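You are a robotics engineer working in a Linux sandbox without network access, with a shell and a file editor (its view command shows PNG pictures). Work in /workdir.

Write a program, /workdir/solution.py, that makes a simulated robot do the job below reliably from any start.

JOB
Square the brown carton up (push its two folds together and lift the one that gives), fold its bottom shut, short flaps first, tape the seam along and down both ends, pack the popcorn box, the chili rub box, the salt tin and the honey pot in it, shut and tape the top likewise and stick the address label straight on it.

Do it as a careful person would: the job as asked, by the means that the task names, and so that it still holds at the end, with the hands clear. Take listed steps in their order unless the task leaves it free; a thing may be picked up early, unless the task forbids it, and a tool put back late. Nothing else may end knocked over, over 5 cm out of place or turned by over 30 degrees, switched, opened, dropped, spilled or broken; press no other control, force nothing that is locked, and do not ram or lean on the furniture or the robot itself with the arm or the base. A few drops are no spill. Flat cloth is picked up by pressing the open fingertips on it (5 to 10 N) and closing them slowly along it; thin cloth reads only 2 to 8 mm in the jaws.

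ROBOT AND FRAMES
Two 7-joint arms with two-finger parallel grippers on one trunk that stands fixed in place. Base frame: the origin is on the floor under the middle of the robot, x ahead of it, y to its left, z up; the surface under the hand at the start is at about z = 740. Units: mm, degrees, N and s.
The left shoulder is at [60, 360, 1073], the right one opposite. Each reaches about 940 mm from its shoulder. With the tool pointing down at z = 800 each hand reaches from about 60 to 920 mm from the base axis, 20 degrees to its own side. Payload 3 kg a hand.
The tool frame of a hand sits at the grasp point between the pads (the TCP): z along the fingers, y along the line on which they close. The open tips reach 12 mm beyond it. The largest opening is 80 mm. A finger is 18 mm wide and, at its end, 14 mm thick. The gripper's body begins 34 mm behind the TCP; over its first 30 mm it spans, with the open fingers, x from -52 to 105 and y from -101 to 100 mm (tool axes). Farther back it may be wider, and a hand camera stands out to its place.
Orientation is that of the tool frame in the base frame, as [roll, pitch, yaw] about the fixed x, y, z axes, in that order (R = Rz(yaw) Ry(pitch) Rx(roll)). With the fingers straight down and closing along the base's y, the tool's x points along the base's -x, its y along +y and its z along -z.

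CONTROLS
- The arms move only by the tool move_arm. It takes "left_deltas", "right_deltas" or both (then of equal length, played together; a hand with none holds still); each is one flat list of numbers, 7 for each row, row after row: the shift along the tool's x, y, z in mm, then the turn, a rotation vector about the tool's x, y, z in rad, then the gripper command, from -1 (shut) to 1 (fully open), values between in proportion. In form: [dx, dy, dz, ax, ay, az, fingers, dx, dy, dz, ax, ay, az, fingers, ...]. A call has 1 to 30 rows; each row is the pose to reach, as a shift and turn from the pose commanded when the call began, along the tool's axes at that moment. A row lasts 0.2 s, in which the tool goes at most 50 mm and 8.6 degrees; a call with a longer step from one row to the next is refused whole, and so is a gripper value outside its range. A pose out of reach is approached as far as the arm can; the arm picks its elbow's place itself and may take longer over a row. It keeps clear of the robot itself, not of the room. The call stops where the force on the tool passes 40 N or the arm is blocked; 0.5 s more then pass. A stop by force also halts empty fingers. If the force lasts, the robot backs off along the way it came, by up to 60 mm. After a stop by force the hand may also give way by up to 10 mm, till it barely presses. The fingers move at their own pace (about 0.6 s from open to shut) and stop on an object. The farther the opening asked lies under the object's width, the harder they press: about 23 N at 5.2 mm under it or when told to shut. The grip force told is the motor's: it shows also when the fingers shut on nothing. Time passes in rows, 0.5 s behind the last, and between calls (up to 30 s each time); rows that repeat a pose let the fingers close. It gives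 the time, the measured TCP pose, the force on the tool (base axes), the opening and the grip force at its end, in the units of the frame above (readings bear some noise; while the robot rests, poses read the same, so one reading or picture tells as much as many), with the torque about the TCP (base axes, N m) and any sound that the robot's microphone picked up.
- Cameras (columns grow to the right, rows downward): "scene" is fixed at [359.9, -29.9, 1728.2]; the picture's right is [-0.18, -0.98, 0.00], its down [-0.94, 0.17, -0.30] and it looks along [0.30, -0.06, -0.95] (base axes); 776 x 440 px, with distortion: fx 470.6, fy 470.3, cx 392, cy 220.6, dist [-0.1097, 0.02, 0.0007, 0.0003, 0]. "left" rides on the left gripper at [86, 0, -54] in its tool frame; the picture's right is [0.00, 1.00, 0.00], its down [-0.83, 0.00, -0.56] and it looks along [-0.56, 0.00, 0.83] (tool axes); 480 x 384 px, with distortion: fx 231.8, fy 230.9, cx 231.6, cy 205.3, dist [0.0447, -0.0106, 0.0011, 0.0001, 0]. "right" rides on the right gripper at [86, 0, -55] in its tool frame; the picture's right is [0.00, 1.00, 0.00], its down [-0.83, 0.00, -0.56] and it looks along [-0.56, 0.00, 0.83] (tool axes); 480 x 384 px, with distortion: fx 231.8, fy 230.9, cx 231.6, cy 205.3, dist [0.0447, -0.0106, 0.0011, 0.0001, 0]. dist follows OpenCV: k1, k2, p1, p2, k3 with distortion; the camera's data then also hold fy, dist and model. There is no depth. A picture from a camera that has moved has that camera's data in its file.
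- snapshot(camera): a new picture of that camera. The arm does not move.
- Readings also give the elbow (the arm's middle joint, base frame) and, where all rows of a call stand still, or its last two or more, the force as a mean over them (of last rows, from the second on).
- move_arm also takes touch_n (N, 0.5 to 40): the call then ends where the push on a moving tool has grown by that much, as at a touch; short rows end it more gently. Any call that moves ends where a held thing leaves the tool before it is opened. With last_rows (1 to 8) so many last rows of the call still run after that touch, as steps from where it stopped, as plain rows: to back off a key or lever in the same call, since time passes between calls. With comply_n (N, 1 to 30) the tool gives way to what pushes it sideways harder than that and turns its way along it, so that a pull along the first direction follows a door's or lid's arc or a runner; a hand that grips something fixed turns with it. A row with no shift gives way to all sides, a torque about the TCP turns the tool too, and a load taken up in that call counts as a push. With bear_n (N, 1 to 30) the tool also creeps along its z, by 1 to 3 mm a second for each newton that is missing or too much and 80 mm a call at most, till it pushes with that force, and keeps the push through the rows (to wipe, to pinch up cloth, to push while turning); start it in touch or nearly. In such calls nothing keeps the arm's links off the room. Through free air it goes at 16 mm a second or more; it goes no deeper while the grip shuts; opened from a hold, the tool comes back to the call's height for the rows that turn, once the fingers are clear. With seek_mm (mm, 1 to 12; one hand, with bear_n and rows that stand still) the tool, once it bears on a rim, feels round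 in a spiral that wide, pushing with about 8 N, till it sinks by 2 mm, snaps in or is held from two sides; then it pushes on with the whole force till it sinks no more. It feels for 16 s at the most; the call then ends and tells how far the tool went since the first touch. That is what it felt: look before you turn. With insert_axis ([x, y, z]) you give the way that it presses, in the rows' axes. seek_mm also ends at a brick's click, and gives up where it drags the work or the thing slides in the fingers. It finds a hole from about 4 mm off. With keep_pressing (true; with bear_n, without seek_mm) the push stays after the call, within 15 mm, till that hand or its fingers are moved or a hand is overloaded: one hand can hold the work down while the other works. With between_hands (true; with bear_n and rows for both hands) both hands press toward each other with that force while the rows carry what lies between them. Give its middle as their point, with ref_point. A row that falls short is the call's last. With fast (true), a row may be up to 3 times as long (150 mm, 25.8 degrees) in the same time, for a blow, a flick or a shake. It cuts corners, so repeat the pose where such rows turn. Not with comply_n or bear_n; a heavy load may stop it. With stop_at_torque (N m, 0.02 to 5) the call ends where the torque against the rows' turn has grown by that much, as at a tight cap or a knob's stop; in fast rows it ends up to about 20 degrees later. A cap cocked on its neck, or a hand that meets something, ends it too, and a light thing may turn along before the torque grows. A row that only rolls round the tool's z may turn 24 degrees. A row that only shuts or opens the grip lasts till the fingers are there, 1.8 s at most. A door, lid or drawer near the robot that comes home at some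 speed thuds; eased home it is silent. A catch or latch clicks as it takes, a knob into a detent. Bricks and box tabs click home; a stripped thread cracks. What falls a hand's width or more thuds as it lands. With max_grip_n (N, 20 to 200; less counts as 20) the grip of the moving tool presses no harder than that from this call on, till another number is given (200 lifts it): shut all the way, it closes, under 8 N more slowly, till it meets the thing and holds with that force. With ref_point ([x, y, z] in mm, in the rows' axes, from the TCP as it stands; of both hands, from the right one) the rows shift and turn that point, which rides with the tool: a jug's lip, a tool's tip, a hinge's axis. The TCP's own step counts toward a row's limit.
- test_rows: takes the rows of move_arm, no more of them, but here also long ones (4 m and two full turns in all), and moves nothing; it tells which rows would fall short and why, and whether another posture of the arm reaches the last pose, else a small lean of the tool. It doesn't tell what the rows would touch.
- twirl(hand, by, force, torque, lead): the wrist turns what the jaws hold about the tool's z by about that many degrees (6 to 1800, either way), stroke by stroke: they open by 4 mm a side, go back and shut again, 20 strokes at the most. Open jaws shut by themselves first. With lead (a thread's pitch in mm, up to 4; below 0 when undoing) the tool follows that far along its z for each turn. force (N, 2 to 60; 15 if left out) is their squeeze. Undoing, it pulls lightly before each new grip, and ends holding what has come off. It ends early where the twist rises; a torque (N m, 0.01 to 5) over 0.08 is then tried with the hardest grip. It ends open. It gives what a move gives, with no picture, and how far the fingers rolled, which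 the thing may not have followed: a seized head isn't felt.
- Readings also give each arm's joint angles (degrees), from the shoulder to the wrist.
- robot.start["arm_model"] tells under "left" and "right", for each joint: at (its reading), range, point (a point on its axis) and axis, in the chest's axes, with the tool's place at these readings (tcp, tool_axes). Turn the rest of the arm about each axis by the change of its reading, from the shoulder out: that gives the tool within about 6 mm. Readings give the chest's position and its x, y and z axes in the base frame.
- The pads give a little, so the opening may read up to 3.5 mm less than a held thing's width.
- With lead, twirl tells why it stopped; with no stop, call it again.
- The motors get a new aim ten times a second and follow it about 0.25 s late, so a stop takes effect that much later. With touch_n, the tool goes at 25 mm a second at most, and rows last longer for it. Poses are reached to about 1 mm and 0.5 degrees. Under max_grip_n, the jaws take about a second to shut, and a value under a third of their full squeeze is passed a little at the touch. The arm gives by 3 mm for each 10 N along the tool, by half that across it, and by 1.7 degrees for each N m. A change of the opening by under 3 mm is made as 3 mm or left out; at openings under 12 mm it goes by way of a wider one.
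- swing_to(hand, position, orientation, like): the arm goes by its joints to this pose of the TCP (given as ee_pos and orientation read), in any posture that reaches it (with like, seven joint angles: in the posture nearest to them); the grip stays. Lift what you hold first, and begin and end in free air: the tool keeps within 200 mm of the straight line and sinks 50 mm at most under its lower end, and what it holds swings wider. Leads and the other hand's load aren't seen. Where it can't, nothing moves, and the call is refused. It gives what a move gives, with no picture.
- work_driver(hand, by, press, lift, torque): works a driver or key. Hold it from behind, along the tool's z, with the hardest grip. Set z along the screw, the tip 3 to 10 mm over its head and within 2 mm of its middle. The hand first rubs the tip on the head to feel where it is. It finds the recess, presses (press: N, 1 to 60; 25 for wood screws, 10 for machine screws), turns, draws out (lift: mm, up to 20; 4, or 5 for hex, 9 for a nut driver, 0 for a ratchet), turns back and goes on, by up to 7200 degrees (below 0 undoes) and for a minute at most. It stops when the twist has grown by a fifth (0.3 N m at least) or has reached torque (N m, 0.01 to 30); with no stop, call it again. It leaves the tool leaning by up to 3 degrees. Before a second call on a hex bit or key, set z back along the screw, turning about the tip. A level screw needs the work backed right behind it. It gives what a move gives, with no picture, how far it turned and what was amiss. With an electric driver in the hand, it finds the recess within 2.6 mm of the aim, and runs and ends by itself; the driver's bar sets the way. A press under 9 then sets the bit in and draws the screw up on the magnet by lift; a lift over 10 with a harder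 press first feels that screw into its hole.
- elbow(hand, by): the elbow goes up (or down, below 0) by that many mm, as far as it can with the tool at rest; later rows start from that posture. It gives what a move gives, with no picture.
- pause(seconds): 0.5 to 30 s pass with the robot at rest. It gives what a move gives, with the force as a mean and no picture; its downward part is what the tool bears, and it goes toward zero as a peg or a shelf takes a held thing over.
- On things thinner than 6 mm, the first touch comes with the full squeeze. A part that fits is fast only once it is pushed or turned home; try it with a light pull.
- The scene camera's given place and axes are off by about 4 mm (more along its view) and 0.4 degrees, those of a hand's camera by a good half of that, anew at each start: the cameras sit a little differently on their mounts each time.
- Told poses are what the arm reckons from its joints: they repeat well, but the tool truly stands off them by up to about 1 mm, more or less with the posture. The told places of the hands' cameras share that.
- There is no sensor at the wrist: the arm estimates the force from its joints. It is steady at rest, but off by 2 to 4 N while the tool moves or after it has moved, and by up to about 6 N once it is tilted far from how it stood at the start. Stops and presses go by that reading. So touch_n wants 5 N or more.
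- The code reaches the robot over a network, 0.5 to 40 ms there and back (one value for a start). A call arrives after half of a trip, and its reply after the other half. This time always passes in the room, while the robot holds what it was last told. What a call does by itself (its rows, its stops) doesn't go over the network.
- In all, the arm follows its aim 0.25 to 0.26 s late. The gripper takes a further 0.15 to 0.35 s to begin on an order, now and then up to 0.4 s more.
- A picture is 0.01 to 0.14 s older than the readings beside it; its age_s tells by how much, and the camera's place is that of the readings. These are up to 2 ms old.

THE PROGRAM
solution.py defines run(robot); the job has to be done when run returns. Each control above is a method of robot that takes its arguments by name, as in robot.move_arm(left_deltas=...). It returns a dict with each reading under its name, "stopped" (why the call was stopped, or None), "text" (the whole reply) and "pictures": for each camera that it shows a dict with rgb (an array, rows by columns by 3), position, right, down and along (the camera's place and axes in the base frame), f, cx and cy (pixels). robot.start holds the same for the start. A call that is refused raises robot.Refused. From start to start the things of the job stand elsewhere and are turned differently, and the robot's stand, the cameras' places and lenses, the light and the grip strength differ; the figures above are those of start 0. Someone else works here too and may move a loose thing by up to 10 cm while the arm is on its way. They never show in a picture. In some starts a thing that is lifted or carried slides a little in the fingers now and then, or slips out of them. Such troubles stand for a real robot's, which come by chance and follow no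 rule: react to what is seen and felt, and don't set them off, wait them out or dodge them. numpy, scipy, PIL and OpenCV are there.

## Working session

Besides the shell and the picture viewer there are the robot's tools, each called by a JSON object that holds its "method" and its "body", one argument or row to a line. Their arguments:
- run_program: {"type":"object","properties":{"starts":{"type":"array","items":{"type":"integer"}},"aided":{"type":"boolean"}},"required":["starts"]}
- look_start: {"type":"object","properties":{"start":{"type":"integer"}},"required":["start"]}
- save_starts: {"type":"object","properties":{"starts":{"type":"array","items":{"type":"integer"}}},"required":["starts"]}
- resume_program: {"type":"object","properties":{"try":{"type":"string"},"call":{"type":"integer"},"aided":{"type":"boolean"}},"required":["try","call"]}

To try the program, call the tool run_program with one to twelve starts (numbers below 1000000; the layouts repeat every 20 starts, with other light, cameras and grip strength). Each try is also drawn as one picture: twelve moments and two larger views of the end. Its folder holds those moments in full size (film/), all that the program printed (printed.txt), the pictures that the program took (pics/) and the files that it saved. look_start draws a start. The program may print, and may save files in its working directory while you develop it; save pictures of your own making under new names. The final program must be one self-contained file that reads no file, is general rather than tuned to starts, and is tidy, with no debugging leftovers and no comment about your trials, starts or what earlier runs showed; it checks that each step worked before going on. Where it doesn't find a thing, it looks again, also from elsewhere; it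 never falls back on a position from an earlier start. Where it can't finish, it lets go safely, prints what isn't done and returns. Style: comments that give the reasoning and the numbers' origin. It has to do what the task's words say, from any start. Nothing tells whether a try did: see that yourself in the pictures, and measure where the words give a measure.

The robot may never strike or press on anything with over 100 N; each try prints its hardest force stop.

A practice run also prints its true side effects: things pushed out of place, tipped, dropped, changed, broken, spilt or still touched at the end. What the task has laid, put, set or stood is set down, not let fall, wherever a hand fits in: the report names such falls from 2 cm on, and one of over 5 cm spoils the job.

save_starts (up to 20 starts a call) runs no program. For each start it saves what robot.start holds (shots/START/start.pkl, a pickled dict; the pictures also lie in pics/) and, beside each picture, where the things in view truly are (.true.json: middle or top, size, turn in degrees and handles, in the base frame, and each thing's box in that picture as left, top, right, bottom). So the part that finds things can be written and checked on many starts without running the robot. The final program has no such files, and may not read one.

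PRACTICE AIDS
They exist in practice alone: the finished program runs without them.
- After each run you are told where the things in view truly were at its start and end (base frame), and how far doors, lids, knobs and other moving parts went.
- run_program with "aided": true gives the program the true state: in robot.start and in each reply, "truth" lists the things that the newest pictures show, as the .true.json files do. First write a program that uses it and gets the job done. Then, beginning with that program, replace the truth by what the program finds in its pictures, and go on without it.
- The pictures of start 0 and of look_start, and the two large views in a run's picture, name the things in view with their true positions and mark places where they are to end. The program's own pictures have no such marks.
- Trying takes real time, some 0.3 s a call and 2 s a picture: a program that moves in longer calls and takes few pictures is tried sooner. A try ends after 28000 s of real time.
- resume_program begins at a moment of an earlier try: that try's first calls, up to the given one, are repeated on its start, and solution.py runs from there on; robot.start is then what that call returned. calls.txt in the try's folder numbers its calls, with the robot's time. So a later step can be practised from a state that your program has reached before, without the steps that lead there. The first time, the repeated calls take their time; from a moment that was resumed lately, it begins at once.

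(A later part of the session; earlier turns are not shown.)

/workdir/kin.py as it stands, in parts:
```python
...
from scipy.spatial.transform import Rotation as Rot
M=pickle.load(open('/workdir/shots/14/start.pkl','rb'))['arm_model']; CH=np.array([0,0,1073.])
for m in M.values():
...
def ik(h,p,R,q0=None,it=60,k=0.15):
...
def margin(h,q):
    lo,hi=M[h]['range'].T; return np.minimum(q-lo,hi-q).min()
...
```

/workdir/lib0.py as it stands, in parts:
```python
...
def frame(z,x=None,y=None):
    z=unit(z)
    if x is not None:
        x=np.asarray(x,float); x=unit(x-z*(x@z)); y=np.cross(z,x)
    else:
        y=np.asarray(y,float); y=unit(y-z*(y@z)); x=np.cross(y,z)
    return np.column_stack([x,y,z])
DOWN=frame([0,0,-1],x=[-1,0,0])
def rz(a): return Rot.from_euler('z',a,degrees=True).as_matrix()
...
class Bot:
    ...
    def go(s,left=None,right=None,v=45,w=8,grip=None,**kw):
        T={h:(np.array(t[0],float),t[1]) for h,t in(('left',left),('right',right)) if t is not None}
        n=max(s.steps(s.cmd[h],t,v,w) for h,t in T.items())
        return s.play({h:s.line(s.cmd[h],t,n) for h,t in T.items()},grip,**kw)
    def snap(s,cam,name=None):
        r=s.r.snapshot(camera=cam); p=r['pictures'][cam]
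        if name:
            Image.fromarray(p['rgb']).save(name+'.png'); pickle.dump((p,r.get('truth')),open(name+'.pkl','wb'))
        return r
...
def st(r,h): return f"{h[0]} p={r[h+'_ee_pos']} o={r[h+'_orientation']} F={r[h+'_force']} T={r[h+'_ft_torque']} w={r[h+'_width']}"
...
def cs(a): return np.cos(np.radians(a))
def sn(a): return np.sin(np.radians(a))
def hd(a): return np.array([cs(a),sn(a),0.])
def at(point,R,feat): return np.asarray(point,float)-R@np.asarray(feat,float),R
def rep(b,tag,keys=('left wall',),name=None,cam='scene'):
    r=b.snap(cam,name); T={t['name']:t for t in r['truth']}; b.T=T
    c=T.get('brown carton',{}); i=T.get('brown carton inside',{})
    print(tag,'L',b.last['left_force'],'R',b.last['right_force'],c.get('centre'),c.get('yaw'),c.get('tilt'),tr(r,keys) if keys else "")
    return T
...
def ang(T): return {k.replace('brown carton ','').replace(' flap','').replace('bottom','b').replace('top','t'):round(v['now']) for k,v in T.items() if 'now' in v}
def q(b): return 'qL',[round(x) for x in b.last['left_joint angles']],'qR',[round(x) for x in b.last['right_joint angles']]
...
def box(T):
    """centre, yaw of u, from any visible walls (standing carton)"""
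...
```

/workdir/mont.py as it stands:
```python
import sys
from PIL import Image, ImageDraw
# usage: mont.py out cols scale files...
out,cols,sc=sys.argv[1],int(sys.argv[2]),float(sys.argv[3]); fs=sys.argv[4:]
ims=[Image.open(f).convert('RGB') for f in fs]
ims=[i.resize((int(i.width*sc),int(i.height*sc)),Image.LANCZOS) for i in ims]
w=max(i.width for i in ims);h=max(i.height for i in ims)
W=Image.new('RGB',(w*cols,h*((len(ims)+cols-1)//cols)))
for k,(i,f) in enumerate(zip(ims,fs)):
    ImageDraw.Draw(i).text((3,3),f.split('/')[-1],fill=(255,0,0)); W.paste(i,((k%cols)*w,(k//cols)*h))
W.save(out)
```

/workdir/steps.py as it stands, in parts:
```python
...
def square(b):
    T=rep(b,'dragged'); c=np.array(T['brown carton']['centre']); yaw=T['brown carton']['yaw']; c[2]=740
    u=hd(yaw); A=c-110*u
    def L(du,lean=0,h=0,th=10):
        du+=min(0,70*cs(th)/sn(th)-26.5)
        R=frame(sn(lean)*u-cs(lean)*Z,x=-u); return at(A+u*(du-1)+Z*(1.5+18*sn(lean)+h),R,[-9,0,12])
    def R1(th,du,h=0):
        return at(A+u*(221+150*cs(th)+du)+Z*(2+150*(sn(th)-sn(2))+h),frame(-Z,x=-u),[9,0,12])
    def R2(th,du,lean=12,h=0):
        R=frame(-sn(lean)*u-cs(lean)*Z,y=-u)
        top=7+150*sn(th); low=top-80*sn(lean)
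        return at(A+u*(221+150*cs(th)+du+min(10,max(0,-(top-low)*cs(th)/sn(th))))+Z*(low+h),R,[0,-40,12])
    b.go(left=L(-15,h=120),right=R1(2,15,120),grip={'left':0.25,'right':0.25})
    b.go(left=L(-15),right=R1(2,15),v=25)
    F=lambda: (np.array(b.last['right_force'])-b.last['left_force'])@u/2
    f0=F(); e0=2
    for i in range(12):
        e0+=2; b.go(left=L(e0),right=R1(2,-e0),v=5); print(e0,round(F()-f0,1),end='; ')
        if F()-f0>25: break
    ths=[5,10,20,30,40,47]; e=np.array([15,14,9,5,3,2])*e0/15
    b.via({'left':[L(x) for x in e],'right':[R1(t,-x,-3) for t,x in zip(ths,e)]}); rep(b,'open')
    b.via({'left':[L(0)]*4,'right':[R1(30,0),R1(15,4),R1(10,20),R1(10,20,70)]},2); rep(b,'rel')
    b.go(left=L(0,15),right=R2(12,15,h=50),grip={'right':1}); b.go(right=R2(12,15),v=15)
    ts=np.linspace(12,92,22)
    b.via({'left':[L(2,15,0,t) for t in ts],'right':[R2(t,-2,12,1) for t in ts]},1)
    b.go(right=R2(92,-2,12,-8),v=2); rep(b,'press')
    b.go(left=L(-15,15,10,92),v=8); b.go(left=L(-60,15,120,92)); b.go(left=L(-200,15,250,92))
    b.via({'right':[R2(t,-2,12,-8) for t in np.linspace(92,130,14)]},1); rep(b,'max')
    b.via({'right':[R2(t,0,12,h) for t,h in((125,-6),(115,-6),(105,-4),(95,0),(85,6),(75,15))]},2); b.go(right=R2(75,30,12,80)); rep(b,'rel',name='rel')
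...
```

```bash
cd /workdir; cat > solution.py <<'E'
import sys; sys.path.insert(0,'/workdir')
from steps import *
def run(robot):
    b=Bot(robot)
    T=rep(b,'s'); c,yaw=box(T); c[2]=918; u=hd(yaw)
    def P(xi,ze,lean=35):
        out={}
        for h,s in(('left',-1),('right',1)):
            R=frame(-s*u*sn(lean)-cs(lean)*Z,x=-X); k=np.sign(R[:,1]@(-s*u))
            out[h]=at(c+s*u*(109-xi)+Z*ze,R,[0,k*40,12])
        return out
    b.go(**P(20,40),v=25,grip={'left':1,'right':1})
    for a in((32,0,30),(24,-24,25),(18,-28,18),(14,-30,12),(10,-30,8),(7,-30,5)):
        b.go(**P(*a),v=6,w=3); T=rep(b,f'{a}',()); print('   ',ang(T))
        if b.last['stopped'] or abs(b.last['right_force'][1])>15: break
    b.go(**P(24,-20,20),v=6);b.go(**P(28,10,30),v=8); b.go(**P(-30,110),v=20); T=rep(b,'rel',name='rel'); print(ang(T))
    robot.pause(seconds=20); T=rep(b,'rel'); print(ang(T))
E
```

```text
(no output)
```

{"method": "resume_program", "body": {
  "try": "031_start14",
  "call": 71,
  "aided": true
}}

```text
start 14: the program ran to its end; ended at 129 s after 20 calls; force stops 0; side effects: none; picture: runs/033_start14/film.png
truly, at the start (base frame, mm): brown carton middle [629.0, -185.0, 742.0], turned -90.0 degrees; popcorn box middle [700.0, 32.0, 771.0], turned -90.0 degrees; brown carton inside top [581.0, -185.0, 818.0], turned -90.0 degrees; chili rub box middle [700.0, 138.0, 768.0], turned -90.0 degrees; salt tin middle [796.0, 35.0, 772.0], turned -90.0 degrees; honey pot middle [796.0, 135.0, 775.0], turned -90.0 degrees; address label middle [537.0, 60.0, 815.0], turned -90.0 degrees; brown carton back wall middle [629.0, -335.0, 751.0], turned to 178.0 degrees (shut 90.0, open 0.0); brown carton back bottom flap middle [537.0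, -335.0, 751.0], turned to 0.0 degrees (shut 90.0, open 0.0); brown carton back top flap middle [720.0, -335.0, 751.0], turned to 0.0 degrees (shut 90.0, open 0.0); brown carton front bottom flap middle [537.0, -185.0, 742.0], turned to 0.0 degrees (shut 90.0, open 0.0); label feeder middle [563.0, 60.0, 777.0], turned -90.0 degrees; brown carton left bottom flap middle [541.0, -150.0, 748.0], turned to 0.0 degrees (shut 90.0, open 0.0); brown carton left wall middle [629.0, -150.0, 748.0], turned to 2.0 degrees (shut 90.0, open 0.0); brown carton front top flap middle [720.0, -185.0, 742.0], turned to 0.0 degrees (shut 90.0, open 0.0); red tape gun middle [659.0, -559.0, 769.0], turned 0.0 degrees
truly, at the end (base frame, mm): brown carton middle [517.0, -268.0, 869.0], turned -88.0 degrees; popcorn box middle [700.0, 32.0, 771.0], turned -90.0 degrees; brown carton inside top [593.0, -266.0, 916.0], turned -88.0 degrees; chili rub box middle [700.0, 138.0, 768.0], turned -90.0 degrees; salt tin middle [796.0, 35.0, 772.0], turned -90.0 degrees; honey pot middle [796.0, 135.0, 775.0], turned -90.0 degrees; address label middle [537.0, 60.0, 815.0], turned -90.0 degrees; brown carton left bottom flap middle [589.0, -195.0, 911.0], turned to 101.7 degrees (shut 90.0, open 0.0); brown carton right bottom flap middle [598.0, -343.0, 910.0], turned to 102.0 degrees (shut 90.0, open 0.0); brown carton left wall middle [590.0, -157.0, 869.0], turned to 87.4 degrees (shut 90.0, open 0.0); brown carton right wall middle [597.0, -381.0, 869.0], turned to 87.4 degrees (shut 90.0, open 0.0); brown carton front bottom flap middle [517.0, -268.0, 960.0], turned to 0.1 degrees (shut 90.0, open 0.0); brown carton back bottom flap middle [670.0, -270.0, 960.0], turned to -0.1 degrees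 (shut 90.0, open 0.0); brown carton right top flap middle [597.0, -381.0, 782.0], turned to -0.0 degrees (shut 90.0, open 0.0); brown carton back wall middle [670.0, -270.0, 869.0], turned to 92.6 degrees (shut 90.0, open 0.0); brown carton left top flap middle [590.0, -157.0, 782.0], turned to 0.0 degrees (shut 90.0, open 0.0)
truly, parts that move: brown carton back wall turns from 90 (shut) to 0 (open) degrees: 178 at the start, 92.3 to 178 on the way, 92.6 at the end; brown carton back bottom flap turns from 90 (shut) to 0 (open) degrees: 0 at the start, -0.1 to 0 on the way, -0.1 at the end; brown carton back top flap turns from 90 (shut) to 0 (open) degrees: 0 at the start, 0 to 0 on the way, 0 at the end; brown carton front bottom flap turns from 90 (shut) to 0 (open) degrees: 0 at the start, 0 to 0.1 on the way, 0.1 at the end; brown carton left bottom flap turns from 90 (shut) to 0 (open) degrees: 0 at the start, 0 to 151.1 on the way, 101.7 at the end; brown carton left wall turns from 90 (shut) to 0 (open) degrees: 2 at the start, 2 to 87.7 on the way, 87.4 at the end; brown carton front top flap turns from 90 (shut) to 0 (open) degrees: 0 at the start, 0 to 0 on the way, 0 at the end; brown carton right bottom flap turns from 90 (shut) to 0 (open) degrees: 70.6 at the start, 70.6 to 172 on the way, 102 at the end
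s L [0.1, -2.0, -1.7] R [0.0, -1.1, -1.0] [517.0, -269.0, 869.0] -89.0 90 C left wall:87.4
(32, 0, 30) L [0.0, -0.8, 2.0] R [-0.3, -1.6, 2.0] [517.0, -268.0, 869.0] -89.0 90 
    {'right wall': 87, 'left wall': 87, 'left b': 90, 'right b': 92, 'right t': 0, 'left t': 0, 'back wall': 93, 'front b': 0, 'back b': 0}
(24, -24, 25) L [2.0, -3.4, 3.3] R [-3.6, -2.1, 6.2] [517.0, -268.0, 869.0] -89.0 90 
    {'right wall': 87, 'left wall': 87, 'right b': 133, 'left b': 127, 'right t': 0, 'left t': 0, 'back wall': 93, 'front b': 0, 'back b': 0}
(18, -28, 18) L [0.7, -6.2, 0.1] R [-0.7, 1.7, 3.0] [517.0, -268.0, 869.0] -88.0 90 
    {'right wall': 87, 'left wall': 87, 'right b': 146, 'left b': 139, 'right t': 0, 'left t': 0, 'back wall': 93, 'front b': 0, 'back b': 0}
(14, -30, 12) L [-1.0, -6.8, -0.8] R [-0.6, 3.5, -0.4] [517.0, -268.0, 869.0] -88.0 90 
    {'left wall': 87, 'right wall': 87, 'right b': 153, 'left b': 146, 'right t': 0, 'left t': 0, 'back wall': 93, 'front b': 0, 'back b': 0}
(10, -30, 8) L [-1.0, -6.1, -0.9] R [-1.3, 5.7, -0.5] [516.0, -267.0, 870.0] -88.0 90 
    {'left wall': 88, 'right wall': 88, 'right b': 164, 'left b': 150, 'right t': 0, 'left t': 0, 'back wall': 92, 'front b': 0, 'back b': 0}
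(7, -30, 5) L [-1.7, -6.2, 0.0] R [-2.8, 2.3, 0.4] [516.0, -265.0, 871.0] -88.0 90 
    {'left wall': 88, 'right wall': 88, 'right b': 172, 'left b': 151, 'right t': 0, 'left t': 0, 'back wall': 92, 'front b': 0, 'back b': 0}
rel L [-0.1, -1.6, -1.1] R [-0.8, -0.2, -1.1] [517.0, -268.0, 869.0] -88.0 90 C left wall:87.4
{'left b': 102, 'right b': 102, 'left wall': 87, 'right wall': 87, 'front b': 0, 'back b': 0, 'right t': 0, 'back wall': 93, 'left t': 0}
rel L [-0.1, -1.6, -1.1] R [-0.8, -0.2, -1.1] [517.0, -268.0, 869.0] -88.0 90 C left wall:87.4
{'left b': 102, 'right b': 102, 'left wall': 87, 'right wall': 87, 'front b': 0, 'back b': 0, 'right t': 0, 'back wall': 93, 'left t': 0}
```

```bash
cd /workdir; cat > solution.py <<'E'
import sys; sys.path.insert(0,'/workdir')
from steps import *
def run(robot):
    b=Bot(robot)
    T=rep(b,'s'); c,yaw=box(T); c[2]=918; u=hd(yaw)
    def P(xi,ze,lean=35):
        out={}
        for h,s in(('left',-1),('right',1)):
            R=frame(-s*u*sn(lean)-cs(lean)*Z,x=-X); k=np.sign(R[:,1]@(-s*u))
            out[h]=at(c+s*u*(109-xi)+Z*ze,R,[0,k*40,12])
        return out
    def A():
        T={t['name']:t for t in b.snap('scene')['truth']}; a=ang(T); return a.get('left b'),a.get('right b')
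    b.go(**P(32,45,30),v=25,grip={'left':1,'right':1})
    for a,dw in(((32,0,30),15),((29,-12,28),0),((29,-12,28),15),((24,-24,25),0),((24,-24,25),5),((24,-24,25),15),((18,-28,18),0),((18,-28,18),5)):
        b.go(**P(32,0,30),v=15); b.go(**P(*a),v=8,w=4); m=A()
        if dw: robot.pause(seconds=dw)
        b.go(**P(32,0,30),v=8);b.go(**P(32,45,30),v=15); print(a,dw,m,'->',A())
E
```

```text
(no output)
```

{"method": "resume_program", "body": {
  "try": "031_start14",
  "call": 71,
  "aided": true
}}

```text
start 14: the program ran to its end; ended at 191 s after 55 calls; force stops 0; side effects: none; picture: runs/034_start14/film.png
truly, at the start (base frame, mm): brown carton middle [629.0, -185.0, 742.0], turned -90.0 degrees; popcorn box middle [700.0, 32.0, 771.0], turned -90.0 degrees; brown carton inside top [581.0, -185.0, 818.0], turned -90.0 degrees; chili rub box middle [700.0, 138.0, 768.0], turned -90.0 degrees; salt tin middle [796.0, 35.0, 772.0], turned -90.0 degrees; honey pot middle [796.0, 135.0, 775.0], turned -90.0 degrees; address label middle [537.0, 60.0, 815.0], turned -90.0 degrees; brown carton back wall middle [629.0, -335.0, 751.0], turned to 178.0 degrees (shut 90.0, open 0.0); brown carton back bottom flap middle [537.0, -335.0, 751.0], turned to 0.0 degrees (shut 90.0, open 0.0); brown carton back top flap middle [720.0, -335.0, 751.0], turned to 0.0 degrees (shut 90.0, open 0.0); brown carton front bottom flap middle [537.0, -185.0, 742.0], turned to 0.0 degrees (shut 90.0, open 0.0); label feeder middle [563.0, 60.0, 777.0], turned -90.0 degrees; brown carton left bottom flap middle [541.0, -150.0, 748.0], turned to 0.0 degrees (shut 90.0, open 0.0); brown carton left wall middle [629.0, -150.0, 748.0], turned to 2.0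 degrees (shut 90.0, open 0.0); brown carton front top flap middle [720.0, -185.0, 742.0], turned to 0.0 degrees (shut 90.0, open 0.0); red tape gun middle [659.0, -559.0, 769.0], turned 0.0 degrees
truly, at the end (base frame, mm): brown carton middle [517.0, -269.0, 869.0], turned -89.0 degrees; popcorn box middle [700.0, 32.0, 771.0], turned -90.0 degrees; brown carton inside top [594.0, -267.0, 916.0], turned -89.0 degrees; chili rub box middle [700.0, 138.0, 768.0], turned -90.0 degrees; salt tin middle [796.0, 35.0, 772.0], turned -90.0 degrees; honey pot middle [796.0, 135.0, 775.0], turned -90.0 degrees; address label middle [537.0, 60.0, 815.0], turned -90.0 degrees; brown carton right bottom flap middle [597.0, -344.0, 917.0], turned to 91.2 degrees (shut 90.0, open 0.0); brown carton left bottom flap middle [591.0, -197.0, 917.0], turned to 91.9 degrees (shut 90.0, open 0.0); brown carton right wall middle [596.0, -382.0, 869.0], turned to 87.4 degrees (shut 90.0, open 0.0); brown carton left wall middle [593.0, -159.0, 869.0], turned to 87.4 degrees (shut 90.0, open 0.0); brown carton front bottom flap middle [517.0, -269.0, 960.0], turned to -0.5 degrees (shut 90.0, open 0.0); brown carton back bottom flap middle [672.0, -273.0, 960.0], turned to -0.8 degrees (shut 90.0, open 0.0); brown carton back wall middle [671.0, -273.0, 869.0], turned to 92.6 degrees (shut 90.0, open 0.0); brown carton right top flap middle [596.0, -382.0, 782.0], turned to -0.0 degrees (shut 90.0, open 0.0); brown carton left top flap middle [593.0, -159.0, 782.0], turned to -0.0 degrees (shut 90.0, open 0.0)
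truly, parts that move: brown carton back wall turns from 90 (shut) to 0 (open) degrees: 178 at the start, 92.4 to 178 on the way, 92.6 at the end; brown carton back bottom flap turns from 90 (shut) to 0 (open) degrees: 0 at the start, -0.9 to 0 on the way, -0.8 at the end; brown carton back top flap turns from 90 (shut) to 0 (open) degrees: 0 at the start, 0 to 0 on the way, 0 at the end; brown carton front bottom flap turns from 90 (shut) to 0 (open) degrees: 0 at the start, -0.5 to 0.1 on the way, -0.5 at the end; brown carton left bottom flap turns from 90 (shut) to 0 (open) degrees: 0 at the start, 0 to 140.2 on the way, 91.9 at the end; brown carton left wall turns from 90 (shut) to 0 (open) degrees: 2 at the start, 2 to 87.6 on the way, 87.4 at the end; brown carton front top flap turns from 90 (shut) to 0 (open) degrees: 0 at the start, 0 to 0 on the way, 0 at the end; brown carton right bottom flap turns from 90 (shut) to 0 (open) degrees: 70.6 at the start, 70.6 to 145.7 on the way, 91.2 at the end
s L [0.1, -2.0, -1.7] R [0.0, -1.1, -1.0] [517.0, -269.0, 869.0] -89.0 90 C left wall:87.4
(32, 0, 30) 15 (90, 92) -> (66, 71)
(29, -12, 28) 0 (109, 112) -> (66, 71)
(29, -12, 28) 15 (109, 112) -> (66, 71)
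(24, -24, 25) 0 (128, 132) -> (68, 72)
(24, -24, 25) 5 (128, 133) -> (76, 87)
(24, -24, 25) 15 (128, 133) -> (77, 79)
(18, -28, 18) 0 (140, 146) -> (92, 94)
(18, -28, 18) 5 (140, 144) -> (92, 91)
```

```bash
cd /workdir; tail -2 runs/034_start14/calls.txt; cat > solution.py <<'E'
import sys; sys.path.insert(0,'/workdir')
from steps import *
def run(robot):
    b=Bot(robot)
    T=rep(b,'s'); c,yaw=box(T); c[2]=922; u=hd(yaw); n=hd(yaw-90)
    b.go(**{h:(b.cmd[h][0]+Z*90,b.cmd[h][1]) for h in b.cmd})
    b.go(left=([500,150,1100],DOWN))
    R=frame(-Z,x=-u); p=c+n*77+Z*60
    b.go(right=(p+Z*90,R),grip={'right':0}); b.go(right=(p,R),v=15); b.grip('right',-1,5); print(q(b))
    goal=np.array([620,-190,922.]); ks=[]
    for k in np.linspace(0,1,16)[1:]:
        Q=rz(-yaw*k); ks.append((c+(goal-c)*k+Q@(p-c),Q@R))
    b.via({'right':ks},1); b.grip('right',0,3); p,R=b.cmd['right']; b.go(right=(p+Z*60,R)); T=rep(b,'yawed'); print(ang(T),box(T))
    c,yaw=box(T); c[2]=922; u=hd(yaw); n=hd(yaw+90)
    def P(xi,ze,lean=40):
        return {h:at(c+s*n*(77-xi)+Z*ze,frame(-s*n*sn(lean)-cs(lean)*Z,x=s*n),[-9,0,12]) for h,s in(('left',1),('right',-1))}
    b.go(**P(-50,120),grip={'left':1,'right':1}); b.go(**P(-20,55),v=25); print(q(b))
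    for xi,ze in((10,55),(28,47),(42,35),(50,24),(52,17),(52,12),(52,9)):
        b.go(**P(xi,ze),v=5); T=rep(b,f'{xi},{ze}',(),name=f'f{ze}'); print('   ',ang(T))
    robot.pause(seconds=8)
    b.go(**P(30,40),v=8); b.go(**P(-60,110),v=20); T=rep(b,'rel',name='rel'); print(ang(T))
E
```

```text
125 190.7 s move_arm
126 190.7 s snapshot
```

{"method": "resume_program", "body": {
  "try": "034_start14",
  "call": 126,
  "aided": true
}}

```text
start 14: the program ran to its end; ended at 234 s after 30 calls; force stops 0; side effects: none; picture: runs/035_start14/film.png
truly, at the start (base frame, mm): brown carton middle [629.0, -185.0, 742.0], turned -90.0 degrees; popcorn box middle [700.0, 32.0, 771.0], turned -90.0 degrees; brown carton inside top [581.0, -185.0, 818.0], turned -90.0 degrees; chili rub box middle [700.0, 138.0, 768.0], turned -90.0 degrees; salt tin middle [796.0, 35.0, 772.0], turned -90.0 degrees; honey pot middle [796.0, 135.0, 775.0], turned -90.0 degrees; address label middle [537.0, 60.0, 815.0], turned -90.0 degrees; brown carton back wall middle [629.0, -335.0, 751.0], turned to 178.0 degrees (shut 90.0, open 0.0); brown carton back bottom flap middle [537.0, -335.0, 751.0], turned to 0.0 degrees (shut 90.0, open 0.0); brown carton back top flap middle [720.0, -335.0, 751.0], turned to 0.0 degrees (shut 90.0, open 0.0); brown carton front bottom flap middle [537.0, -185.0, 742.0], turned to 0.0 degrees (shut 90.0, open 0.0); label feeder middle [563.0, 60.0, 777.0], turned -90.0 degrees; brown carton left bottom flap middle [541.0, -150.0, 748.0], turned to 0.0 degrees (shut 90.0, open 0.0); brown carton left wall middle [629.0, -150.0, 748.0], turned to 2.0 degrees (shut 90.0, open 0.0); brown carton front top flap middle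 [720.0, -185.0, 742.0], turned to 0.0 degrees (shut 90.0, open 0.0); red tape gun middle [659.0, -559.0, 769.0], turned 0.0 degrees
truly, at the end (base frame, mm): brown carton middle [618.0, -268.0, 869.0], turned 0.0 degrees; popcorn box middle [700.0, 32.0, 771.0], turned -90.0 degrees; brown carton inside top [618.0, -191.0, 916.0], turned 0.0 degrees; salt tin middle [796.0, 35.0, 772.0], turned -90.0 degrees; honey pot middle [796.0, 135.0, 775.0], turned -90.0 degrees; address label middle [537.0, 60.0, 815.0], turned -90.0 degrees; brown carton front bottom flap middle [618.0, -238.0, 945.0], turned to 52.6 degrees (shut 90.0, open 0.0); brown carton back bottom flap middle [621.0, -144.0, 946.0], turned to 51.8 degrees (shut 90.0, open 0.0); brown carton back wall middle [621.0, -114.0, 869.0], turned to 90.9 degrees (shut 90.0, open 0.0); brown carton left bottom flap middle [546.0, -192.0, 920.0], turned to 87.8 degrees (shut 90.0, open 0.0); brown carton right bottom flap middle [693.0, -191.0, 920.0], turned to 87.8 degrees (shut 90.0, open 0.0); brown carton left wall middle [508.0, -191.0, 869.0], turned to 89.1 degrees (shut 90.0, open 0.0); brown carton right wall middle [731.0, -191.0, 869.0], turned to 89.1 degrees (shut 90.0, open 0.0); brown carton front top flap middle [618.0, -267.0, 778.0], turned to 1.0 degrees (shut 90.0, open 0.0); brown carton back top flap middle [621.0, -115.0, 778.0], turned to 0.9 degrees (shut 90.0, open 0.0); label feeder middle [563.0, 60.0, 777.0], turned -90.0 degrees
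truly, parts that move: brown carton back wall turns from 90 (shut) to 0 (open) degrees: 178 at the start, 90.6 to 178 on the way, 90.9 at the end; brown carton back bottom flap turns from 90 (shut) to 0 (open) degrees: 0 at the start, -0.9 to 88.9 on the way, 51.8 at the end; brown carton back top flap turns from 90 (shut) to 0 (open) degrees: 0 at the start, 0 to 0.9 on the way, 0.9 at the end; brown carton front bottom flap turns from 90 (shut) to 0 (open) degrees: 0 at the start, -0.6 to 90 on the way, 52.6 at the end; brown carton left bottom flap turns from 90 (shut) to 0 (open) degrees: 0 at the start, 0 to 140.2 on the way, 87.8 at the end; brown carton left wall turns from 90 (shut) to 0 (open) degrees: 2 at the start, 2 to 89.4 on the way, 89.1 at the end; brown carton front top flap turns from 90 (shut) to 0 (open) degrees: 0 at the start, 0 to 1 on the way, 1 at the end; brown carton right bottom flap turns from 90 (shut) to 0 (open) degrees: 70.6 at the start, 70.6 to 145.7 on the way, 87.8 at the end
s L [-0.2, -2.0, -1.3] R [-0.4, -0.1, -0.7] [517.0, -269.0, 869.0] -89.0 90 C left wall:87.4
('qL', [15, -12, 10, 128, 3, 64, 24], 'qR', [-31, -10, 42, 141, 9, 46, 93])
yawed L [0.9, -1.9, -1.0] R [-2.3, 0.4, -1.5] [615.0, -268.0, 869.0] 0.0 90 C left wall:87.4
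{'front b': 0, 'left b': 84, 'right b': 89, 'back b': -1, 'right wall': 87, 'left wall': 87, 'back wall': 93, 'front t': 1, 'right t': 0} (array([ 618.49295009, -191.07926613,  869.        ]), 0.0)
('qL', [21, 27, 15, 104, 48, 36, -93], 'qR', [-42, 15, 39, 121, 38, 56, -118])
10,55 L [0.0, 1.5, 0.4] R [-0.8, -6.7, -0.4] [617.0, -268.0, 869.0] 0.0 90 
    {'back b': 9, 'front b': 10, 'back wall': 92, 'left b': 84, 'right b': 86, 'right wall': 88, 'left wall': 88, 'back t': 1, 'front t': 1}
28,47 L [-0.3, 3.4, 2.5] R [-1.4, -6.7, 0.6] [619.0, -268.0, 869.0] 0.0 90 
    {'back b': 29, 'front b': 28, 'back wall': 91, 'left b': 85, 'right b': 86, 'left wall': 89, 'right wall': 89, 'back t': 1, 'front t': 1}
42,35 L [-0.1, 2.7, 3.3] R [1.1, -7.0, 5.2] [619.0, -268.0, 869.0] 0.0 90 
    {'back b': 48, 'front b': 48, 'back wall': 91, 'left b': 87, 'right b': 87, 'left wall': 89, 'right wall': 89, 'back t': 1, 'front t': 1}
50,24 L [-2.1, 5.5, 6.2] R [-0.2, -7.0, 7.3] [619.0, -268.0, 869.0] 0.0 90 
    {'front b': 66, 'back b': 66, 'back wall': 91, 'left b': 88, 'right b': 88, 'left wall': 89, 'right wall': 89, 'back t': 1, 'front t': 1}
52,17 L [-1.4, 4.0, 6.1] R [-1.5, -6.1, 5.8] [619.0, -268.0, 869.0] 0.0 90 
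    {'front b': 78, 'back b': 77, 'back wall': 91, 'left b': 89, 'right b': 89, 'left wall': 89, 'right wall': 89, 'front t': 1, 'back t': 0}
52,12 L [-0.5, 1.4, 6.7] R [-1.2, -4.8, 6.8] [619.0, -268.0, 869.0] 0.0 90 
    {'front b': 85, 'back b': 84, 'back wall': 91, 'left b': 89, 'right b': 89, 'left wall': 89, 'right wall': 89, 'front t': 1, 'back t': 0}
52,9 L [-0.3, 0.8, 6.8] R [-0.7, -4.1, 7.1] [619.0, -268.0, 869.0] 0.0 90 
    {'front b': 90, 'back b': 88, 'back wall': 91, 'left b': 90, 'right b': 90, 'left wall': 89, 'right wall': 89, 'front t': 1, 'back t': 0}
rel L [-0.7, -2.5, -0.7] R [-1.1, -0.1, -0.6] [618.0, -268.0, 869.0] 0.0 90 C left wall:89.1
{'front b': 53, 'back b': 52, 'back wall': 91, 'left b': 88, 'right b': 88, 'left wall': 89, 'right wall': 89, 'front t': 1, 'back t': 1}
```

```bash
cd /workdir; tail -1 runs/035_start14/calls.txt; python3 - <<'E'
from vis0 import *
import pickle
ims=[]
for n in ('003_start14/a_gun0','003_start14/a_gun1','003_start14/a_gun2','004_start14/b_gun0','004_start14/b_gun1','004_start14/b_gun2','004_start14/b_gun3','004_start14/b_held0'):
    p,t=pickle.load(open(f'runs/{n}.pkl','rb')); print(n,np.round(p['position']),np.round(p['along'],2))
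E
python3 mont.py v/m1.png 3 1 runs/003_start14/a_gun{0,1,2}.png runs/004_start14/b_gun{0,1,2,3,4}.png runs/004_start14/b_held0.png
```

```text
156 234.4 s snapshot
003_start14/a_gun0 [ 659. -560. 1020.] [ 0.  0. -1.]
003_start14/a_gun1 [ 674. -560.  993.] [ 0.04  0.   -1.  ]
003_start14/a_gun2 [ 533. -560.  981.] [ 0.37  0.   -0.93]
004_start14/b_gun0 [ 600.  200. 1050.] [-0.   -0.98 -0.19]
004_start14/b_gun1 [599. 148. 901.] [ 0.   -0.89  0.45]
004_start14/b_gun2 [ 479.  110. 1000.] [ 0.71 -0.71 -0.  ]
004_start14/b_gun3 [ 719.  129. 1001.] [-0.66 -0.75 -0.  ]
004_start14/b_held0 [ 499. -578.  824.] [ 0.56  0.   -0.83]
```

View /workdir/v/m1.png

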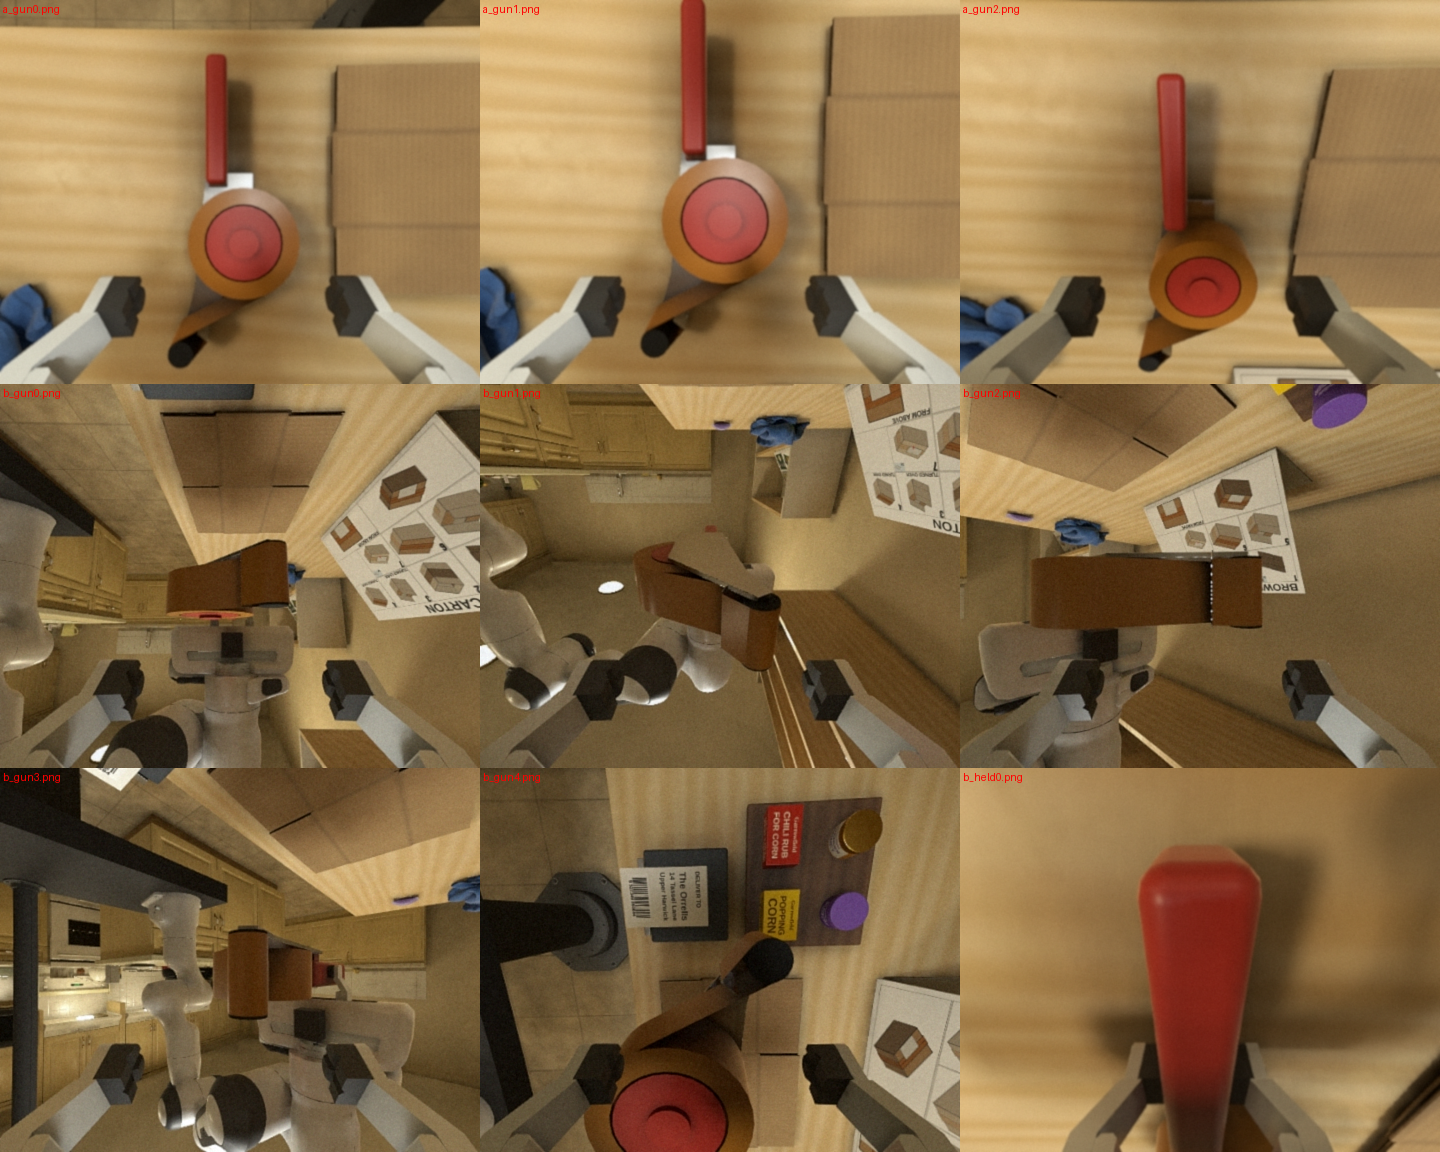

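```bash
cd /workdir; cat t_ik2.py; cat >> lib0.py <<'E'
ROLLER=np.array([-180.5,-32.5,0])
def gun(P,d,psi):
    Xg=-cs(psi)*Z-sn(psi)*d; Yg=-cs(psi)*d+sn(psi)*Z
    R=np.column_stack([-Xg,Yg,np.cross(-Xg,Yg)]); return at(P,R,ROLLER)
E
cat > t_tape.py <<'E'
from lib0 import *; import kin
def path(c,d):
    top=c[2]; K=[]
    for s,z,psi in((-124,-55,-20),(-124,0,-15),(-112,12,0),(-50,12,10),(0,12,15),(60,12,25),(112,12,40),(124,0,60),(124,-30,70),(124,-60,70)):
        K.append(gun(np.array([c[0],c[1],top+z])+s*d,d,psi))
    return K
for top in(926,852):
  for cx,cy in((619,-190),(640,-190),(619,-250),(600,-190)):
    for a in(150,165,180,195):
        K=path((cx,cy,top),hd(a)); q=np.array([-70,21,53,123,65,92,27.]); out=[]
        for p,R in K:
            q,e=kin.ik('right',p,R,q,it=80); out.append((kin.margin('right',q),e,q.copy()))
        w=min(out,key=lambda o:o[0]); print(top,cx,cy,a,'margin',round(w[0]),'err',round(max(o[1] for o in out)),np.round(w[2]),'end',np.round(out[-1][2]))
E
python3 t_tape.py
```

```text
from lib0 import *
from kin import *
np.set_printoptions(precision=0,suppress=True)
rng=np.random.default_rng(0)
def dense(poses,n=4):
    out=[poses[0]]
    for a,b in zip(poses,poses[1:]):
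        sl=Slerp([0,1],Rot.from_matrix([a[1],b[1]]))
        out+=[(a[0]+(b[0]-a[0])*t,sl(t).as_matrix()) for t in np.linspace(0,1,n+1)[1:]]
    return out
def best(h,poses,tries=25,top=2):
    lo,hi=M[h]['range'].T; res=[]; D=dense(poses)
    for i in range(tries):
        q=lo+(hi-lo)*rng.uniform(.15,.85,7); q[0]=rng.uniform(-80,80); q[1]=rng.uniform(0,70); q[2]=rng.uniform(-80,80)
        q,e=ik(h,*D[0],q,it=60)
        if e>1: continue
        q0=q.copy(); w=margin(h,q); ez=1e9
        for p,R in D[1:]:
            q,e=ik(h,p,R,q,it=12); w=min(w,margin(h,q)) if e<2 else -1; ez=min(ez,fk(h,q,True)[2][3][2])
            if w<0: break
        if w>0: res.append((round(w),q0,q,round(ez)))
    res.sort(key=lambda r:-r[0]); return res[:top]
if __name__=='__main__':
  for h,s in(('left',1),('right',-1)):
    for a in(55,70):
      for cam in(-1,1):
        R0=frame([sn(a),0,-cs(a)],x=[cam,0,cam]); c=np.array([642,-305,817.]); g=np.array([-110,110*s,0.])
        P=[(c+g+[-40,0,20],R0),(c+g,R0)]
        for k in(45,90):
            Q=rax([0,1,0],k); P.append((np.array([620,-250,880])+Q@g,Q@R0))
        for k in(45,90):
            Q2=rz(k*s)@Q; P.append((np.array([600,-250+k,869])+Q2@g,Q2@R0))
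        print(h,a,cam,best(h,P,top=1))
926 619 -190 150 margin 11 err 0 [ -72.   52.   92.  163.  145.   43. -103.] end [ -67.   55.   82.  162.  141.   45. -106.]
926 619 -190 165 margin 0 err 1 [ 20. -16.  -7. 174. 116.  78. -52.] end [ 25.  -7. -13. 172. 116.  82. -58.]
926 619 -190 180 margin 6 err 0 [-32. -10.  24. 168.  83.  97. -49.] end [-33.  -2.  24. 166.  82.  93. -55.]
926 619 -190 195 margin 0 err 412 [ -2.  93.  78.   6.  10. 101. 107.] end [ 54.  27. -72. 150.  66. 122. -63.]
926 640 -190 150 margin 14 err 0 [-71.  50.  91. 160. 143.  43. -98.] end [ -66.   53.   82.  159.  140.   45. -102.]
926 640 -190 165 margin 3 err 0 [  7. -12.   6. 171. 116.  81. -50.] end [  9.  -4.   3. 169. 116.  84. -57.]
926 640 -190 180 margin 10 err 0 [-31.  -7.  23. 164.  84.  95. -49.] end [-31.   1.  24. 163.  82.  92. -54.]
926 640 -190 195 margin 0 err 77 [ -3.  93.  75.   6.  11. 102. 107.] end [-52.  12.  33. 149.  56.  97. -49.]
926 619 -250 150 margin 1 err 0 [ 55. -19. -36. 173. 137.  66. -64.] end [ 73. -12. -55. 172. 137.  73. -67.]
926 619 -250 165 margin 0 err 17 [-14. -29.  11. 174. 102.  88. -26.] end [ -4.  -7.   1. 174. 102.  87. -56.]
926 619 -250 180 margin 9 err 0 [-41.  -7.  19. 165.  71. 100. -50.] end [-41.   0.  20. 163.  70.  96. -55.]
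926 619 -250 195 margin 0 err 754 [ -4.  94.  78.   6.  10. 108. 107.] end [ -95.   99.   82.  120.  164.  -33. -163.]
926 600 -190 150 margin 3 err 0 [ 66. -15. -31. 171. 153.  66. -67.] end [ 79.  -8. -45. 170. 153.  74. -68.]
926 600 -190 165 margin 0 err 29 [ 20. -32.  -5. 174. 114.  71. -29.] end [ 49. -11. -37. 174. 115.  78. -61.]
926 600 -190 180 margin 3 err 0 [-34. -13.  25. 171.  83.  98. -50.] end [-35.  -4.  26. 169.  82.  94. -56.]
926 600 -190 195 margin 18 err 0 [-32.  -0.  11. 156.  57. 104. -50.] end [-31.   6.  10. 155.  56. 100. -54.]
852 619 -190 150 margin 13 err 0 [-70.  52.  86. 161. 140.  44. -90.] end [ -56.   60.   64.  158.  131.   52. -109.]
852 619 -190 165 margin 3 err 0 [-21.  -9.  33. 171. 117.  87. -43.] end [-42.  24.  47. 165. 108.  74. -76.]
852 619 -190 180 margin 10 err 0 [-35.  -3.  27. 164.  83.  94. -42.] end [-34.  19.  24. 160.  79.  83. -66.]
852 619 -190 195 margin 0 err 1222 [ 11.  99.  32.   6.  64. 118. 106.] end [-164.  -99.  164.    6.  164.  -33. -209.]
852 640 -190 150 margin 16 err 0 [-69.  49.  86. 158. 138.  44. -86.] end [ -54.   58.   64.  155.  131.   51. -106.]
852 640 -190 165 margin 7 err 0 [-30.  -7.  41. 167. 116.  86. -42.] end [-50.  29.  53. 161. 106.  68. -76.]
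852 640 -190 180 margin 14 err 0 [-35.   0.  27. 160.  83.  92. -41.] end [-34.  20.  25. 157.  79.  83. -64.]
852 640 -190 195 margin 0 err 780 [ 11.  99.  51.   6.  43. 119.  98.] end [-164.  -99.  164.    6.  164.  -33. -209.]
852 619 -250 150 margin 2 err 0 [  5. -10.  15. 172. 138.  79. -47.] end [-37.  24.  47. 166. 129.  78. -83.]
852 619 -250 165 margin 2 err 0 [-36. -10.  33. 172. 103.  92. -42.] end [-45.  19.  38. 166.  96.  79. -73.]
852 619 -250 180 margin 13 err 0 [-38.  -0.  18. 161.  71.  97. -42.] end [-34.  18.  13. 158.  68.  88. -65.]
852 619 -250 195 margin 11 err 62 [-38.  88.  72.  63.  10.  79.  96.] end [-50.  25.  21. 145.  44.  92. -56.]
852 600 -190 150 margin 10 err 0 [-72.  54.  87. 164. 141.  44. -94.] end [ -56.   61.   63.  160.  131.   53. -112.]
852 600 -190 165 margin 0 err 1 [-12. -12.  25. 174. 118.  87. -43.] end [-33.  19.  39. 168. 111.  80. -77.]
852 600 -190 180 margin 7 err 0 [-36.  -5.  28. 167.  83.  95. -43.] end [-35.  18.  25. 163.  79.  83. -68.]
852 600 -190 195 margin 11 err 7 [-15.  88.  56.  33.  30.  91.  95.] end [-33.  21.  14. 151.  54.  91. -61.]
```

```bash
cd /workdir; cat > solution.py <<'E'
import sys; sys.path.insert(0,'/workdir')
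from steps import *
def run(robot):
    b=Bot(robot)
    T=rep(b,'s'); c,yaw=box(T); c[2]=924; d=-hd(yaw)
    p,R=b.cmd['right']; b.go(right=(p+[0,-100,60],R)); b.go(right=([600,-720,900],DOWN),left=(b.cmd['left'][0]+Z*60,b.cmd['left'][1]),grip={'right':0.1})
    b.go(right=([600,-720,769],DOWN),v=20); b.grip('right',-1,5); print(st(b.last,'right'),b.last['right_finger_force'])
    b.go(right=([600,-720,1000],DOWN),v=30); print(st(b.last,'right'))
    def L(s,h,lean=20): return at(c+d*s+Z*h,frame(-Z*cs(lean)-d*sn(lean),x=d),[9,0,12])
    b.go(left=L(85,110),grip={'left':1}); b.go(left=L(85,45),v=20)
    for h in(20,8,4,2,0,-2,-4):
        b.go(left=L(85,h),v=5); T=rep(b,f'h{h}',('front b','back b')); 
    print(q(b))
    G=lambda s,z,psi: gun(c+d*s+Z*z,d,psi)
    p,R=G(-150,60,-10)
    b.go(right=(p+[0,-300,0],R)); print(q(b),st(b.last,'right')); b.go(right=(p,R)); print(q(b),st(b.last,'right')); b.snap('left','l0'); b.snap('right','r0')
    b.go(right=G(-140,-55,-10),v=20); print(q(b),st(b.last,'right')); b.snap('scene','s0')
E
```

```text
(no output)
```

{"method": "resume_program", "body": {
  "try": "035_start14",
  "call": 156,
  "aided": true
}}

```text
start 14: the program ran to its end; ended at 260 s after 28 calls; force stops 0; side effects: parcel back bottom is still touched; parcel front bottom is still touched; parcel gun is still touched; picture: runs/036_start14/film.png
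truly, at the start (base frame, mm): brown carton middle [629.0, -185.0, 742.0], turned -90.0 degrees; popcorn box middle [700.0, 32.0, 771.0], turned -90.0 degrees; brown carton inside top [581.0, -185.0, 818.0], turned -90.0 degrees; chili rub box middle [700.0, 138.0, 768.0], turned -90.0 degrees; salt tin middle [796.0, 35.0, 772.0], turned -90.0 degrees; honey pot middle [796.0, 135.0, 775.0], turned -90.0 degrees; address label middle [537.0, 60.0, 815.0], turned -90.0 degrees; brown carton back wall middle [629.0, -335.0, 751.0], turned to 178.0 degrees (shut 90.0, open 0.0); brown carton back bottom flap middle [537.0, -335.0, 751.0], turned to 0.0 degrees (shut 90.0, open 0.0); brown carton back top flap middle [720.0, -335.0, 751.0], turned to 0.0 degrees (shut 90.0, open 0.0); brown carton front bottom flap middle [537.0, -185.0, 742.0], turned to 0.0 degrees (shut 90.0, open 0.0); label feeder middle [563.0, 60.0, 777.0], turned -90.0 degrees; brown carton left bottom flap middle [541.0, -150.0, 748.0], turned to 0.0 degrees (shut 90.0, open 0.0); brown carton left wall middle [629.0, -150.0, 748.0], turned to 2.0 degrees (shut 90.0, open 0.0); brown carton front top flap middle [720.0, -185.0, 742.0], turned to 0.0 degrees (shut 90.0, open 0.0); red tape gun middle [659.0, -559.0, 769.0], turned 0.0 degrees
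truly, at the end (base frame, mm): brown carton middle [618.0, -268.0, 869.0], turned 0.0 degrees; popcorn box middle [700.0, 32.0, 771.0], turned -90.0 degrees; brown carton inside top [618.0, -191.0, 916.0], turned 0.0 degrees; chili rub box middle [700.0, 138.0, 768.0], turned -90.0 degrees; salt tin middle [796.0, 35.0, 772.0], turned -90.0 degrees; honey pot middle [796.0, 135.0, 775.0], turned -90.0 degrees; address label middle [537.0, 60.0, 815.0], turned -90.0 degrees; brown carton left bottom flap middle [546.0, -192.0, 919.0], turned to 89.4 degrees (shut 90.0, open 0.0); red tape gun middle [713.0, -636.0, 1033.0], turned -21.0 degrees; brown carton left wall middle [508.0, -191.0, 869.0], turned to 89.0 degrees (shut 90.0, open 0.0); brown carton front bottom flap middle [618.0, -230.0, 926.0], turned to 84.8 degrees (shut 90.0, open 0.0); brown carton back bottom flap middle [621.0, -152.0, 925.0], turned to 85.8 degrees (shut 90.0, open 0.0); brown carton back wall middle [621.0, -114.0, 869.0], turned to 91.0 degrees (shut 90.0, open 0.0); brown carton right bottom flap middle [693.0, -190.0, 919.0], turned to 89.5 degrees (shut 90.0, open 0.0); brown carton left top flap middle [508.0, -191.0, 781.0], turned to -0.0 degrees (shut 90.0, open 0.0); brown carton front top flap middle [618.0, -267.0, 778.0], turned to 0.8 degrees (shut 90.0, open 0.0)
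truly, parts that move: brown carton back wall turns from 90 (shut) to 0 (open) degrees: 178 at the start, 90.6 to 178 on the way, 91 at the end; brown carton back bottom flap turns from 90 (shut) to 0 (open) degrees: 0 at the start, -0.8 to 88.9 on the way, 85.8 at the end; brown carton back top flap turns from 90 (shut) to 0 (open) degrees: 0 at the start, 0 to 0.9 on the way, 0.9 at the end; brown carton front bottom flap turns from 90 (shut) to 0 (open) degrees: 0 at the start, -0.6 to 90 on the way, 84.8 at the end; brown carton left bottom flap turns from 90 (shut) to 0 (open) degrees: 0 at the start, 0 to 91.9 on the way, 89.4 at the end; brown carton left wall turns from 90 (shut) to 0 (open) degrees: 2 at the start, 2 to 89.4 on the way, 89 at the end; brown carton front top flap turns from 90 (shut) to 0 (open) degrees: 0 at the start, 0 to 1.1 on the way, 0.8 at the end; brown carton right bottom flap turns from 90 (shut) to 0 (open) degrees: 91.2 at the start, 86.4 to 91.2 on the way, 89.5 at the end
s L [-0.9, -2.6, -0.7] R [-1.6, -0.1, -1.1] [618.0, -268.0, 869.0] 0.0 90 C left wall:89.1
r p=[599.9, -720.0, 768.9] o=[180.0, 0.0, -179.9] F=[-1.7, -0.5, 1.2] T=[-0.15, -0.09, -0.06] w=21.9 34.1
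r p=[600.1, -719.5, 999.9] o=[180.0, -0.4, -180.0] F=[-2.2, -0.9, -1.4] T=[-0.17, 0.06, -0.06] w=21.9
h20 L [-0.2, -1.3, 3.6] R [-2.0, -2.1, -2.1] [618.0, -268.0, 869.0] 0.0 90 C front bottom flap:58.0; C back bottom flap:58.2
h8 L [1.4, -1.1, 7.4] R [-2.6, -2.3, -2.3] [618.0, -268.0, 869.0] 0.0 90 C front bottom flap:69.5; C back bottom flap:70.1
h4 L [1.3, -0.6, 9.5] R [-2.6, -2.3, -2.2] [618.0, -268.0, 869.0] 0.0 90 C front bottom flap:74.2; C back bottom flap:75.2
h2 L [1.0, -0.8, 10.6] R [-2.4, -2.3, -2.3] [618.0, -268.0, 869.0] 0.0 90 C front bottom flap:75.6; C back bottom flap:76.6
h0 L [-0.9, -0.9, 10.9] R [-2.7, -2.2, -2.3] [618.0, -268.0, 869.0] 0.0 90 C front bottom flap:78.2; C back bottom flap:79.3
h-2 L [0.7, -0.9, 11.1] R [-2.6, -2.2, -2.4] [618.0, -268.0, 869.0] 0.0 90 C front bottom flap:80.1; C back bottom flap:81.2
h-4 L [0.6, -1.0, 11.4] R [-2.6, -2.3, -2.5] [618.0, -268.0, 869.0] 0.0 90 C front bottom flap:82.9; C back bottom flap:84.0
('qL', [63, 35, -14, 94, -13, 40, 61], 'qR', [-38, 21, 5, 101, -2, 58, -33])
STOP right hand out of reach, approached as far as the arm can: row 6 (row 6: the arm is stretched; short by 25.0 mm and 8.0 degrees)
('qL', [63, 35, -14, 94, -12, 40, 61], 'qR', [-31, 60, 5, 26, 10, 122, 0]) r p=[669.9, -648.9, 1048.0] o=[164.4, -26.8, 159.4] F=[-2.6, -1.7, -3.0] T=[0.18, 0.04, -0.31] w=21.9
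STOP right hand out of reach, approached as far as the arm can: row 1 (row 1: the arm is stretched; short by 40.0 mm and 7.0 degrees)
('qL', [63, 35, -14, 94, -12, 40, 61], 'qR', [-31, 60, 5, 27, 10, 121, 0]) r p=[670.0, -647.4, 1048.6] o=[164.3, -27.0, 159.4] F=[-1.6, -1.1, -4.7] T=[0.18, 0.12, -0.18] w=21.9
STOP right hand out of reach, approached as far as the arm can: row 1 (row 1: the arm is stretched; short by 10.0 mm and 2.0 degrees)
('qL', [63, 35, -14, 94, -12, 40, 61], 'qR', [-31, 60, 5, 27, 10, 122, 2]) r p=[672.7, -638.0, 1048.0] o=[164.1, -27.9, 158.5] F=[-2.8, -2.5, -3.2] T=[0.3, -0.05, -0.38] w=21.9
```

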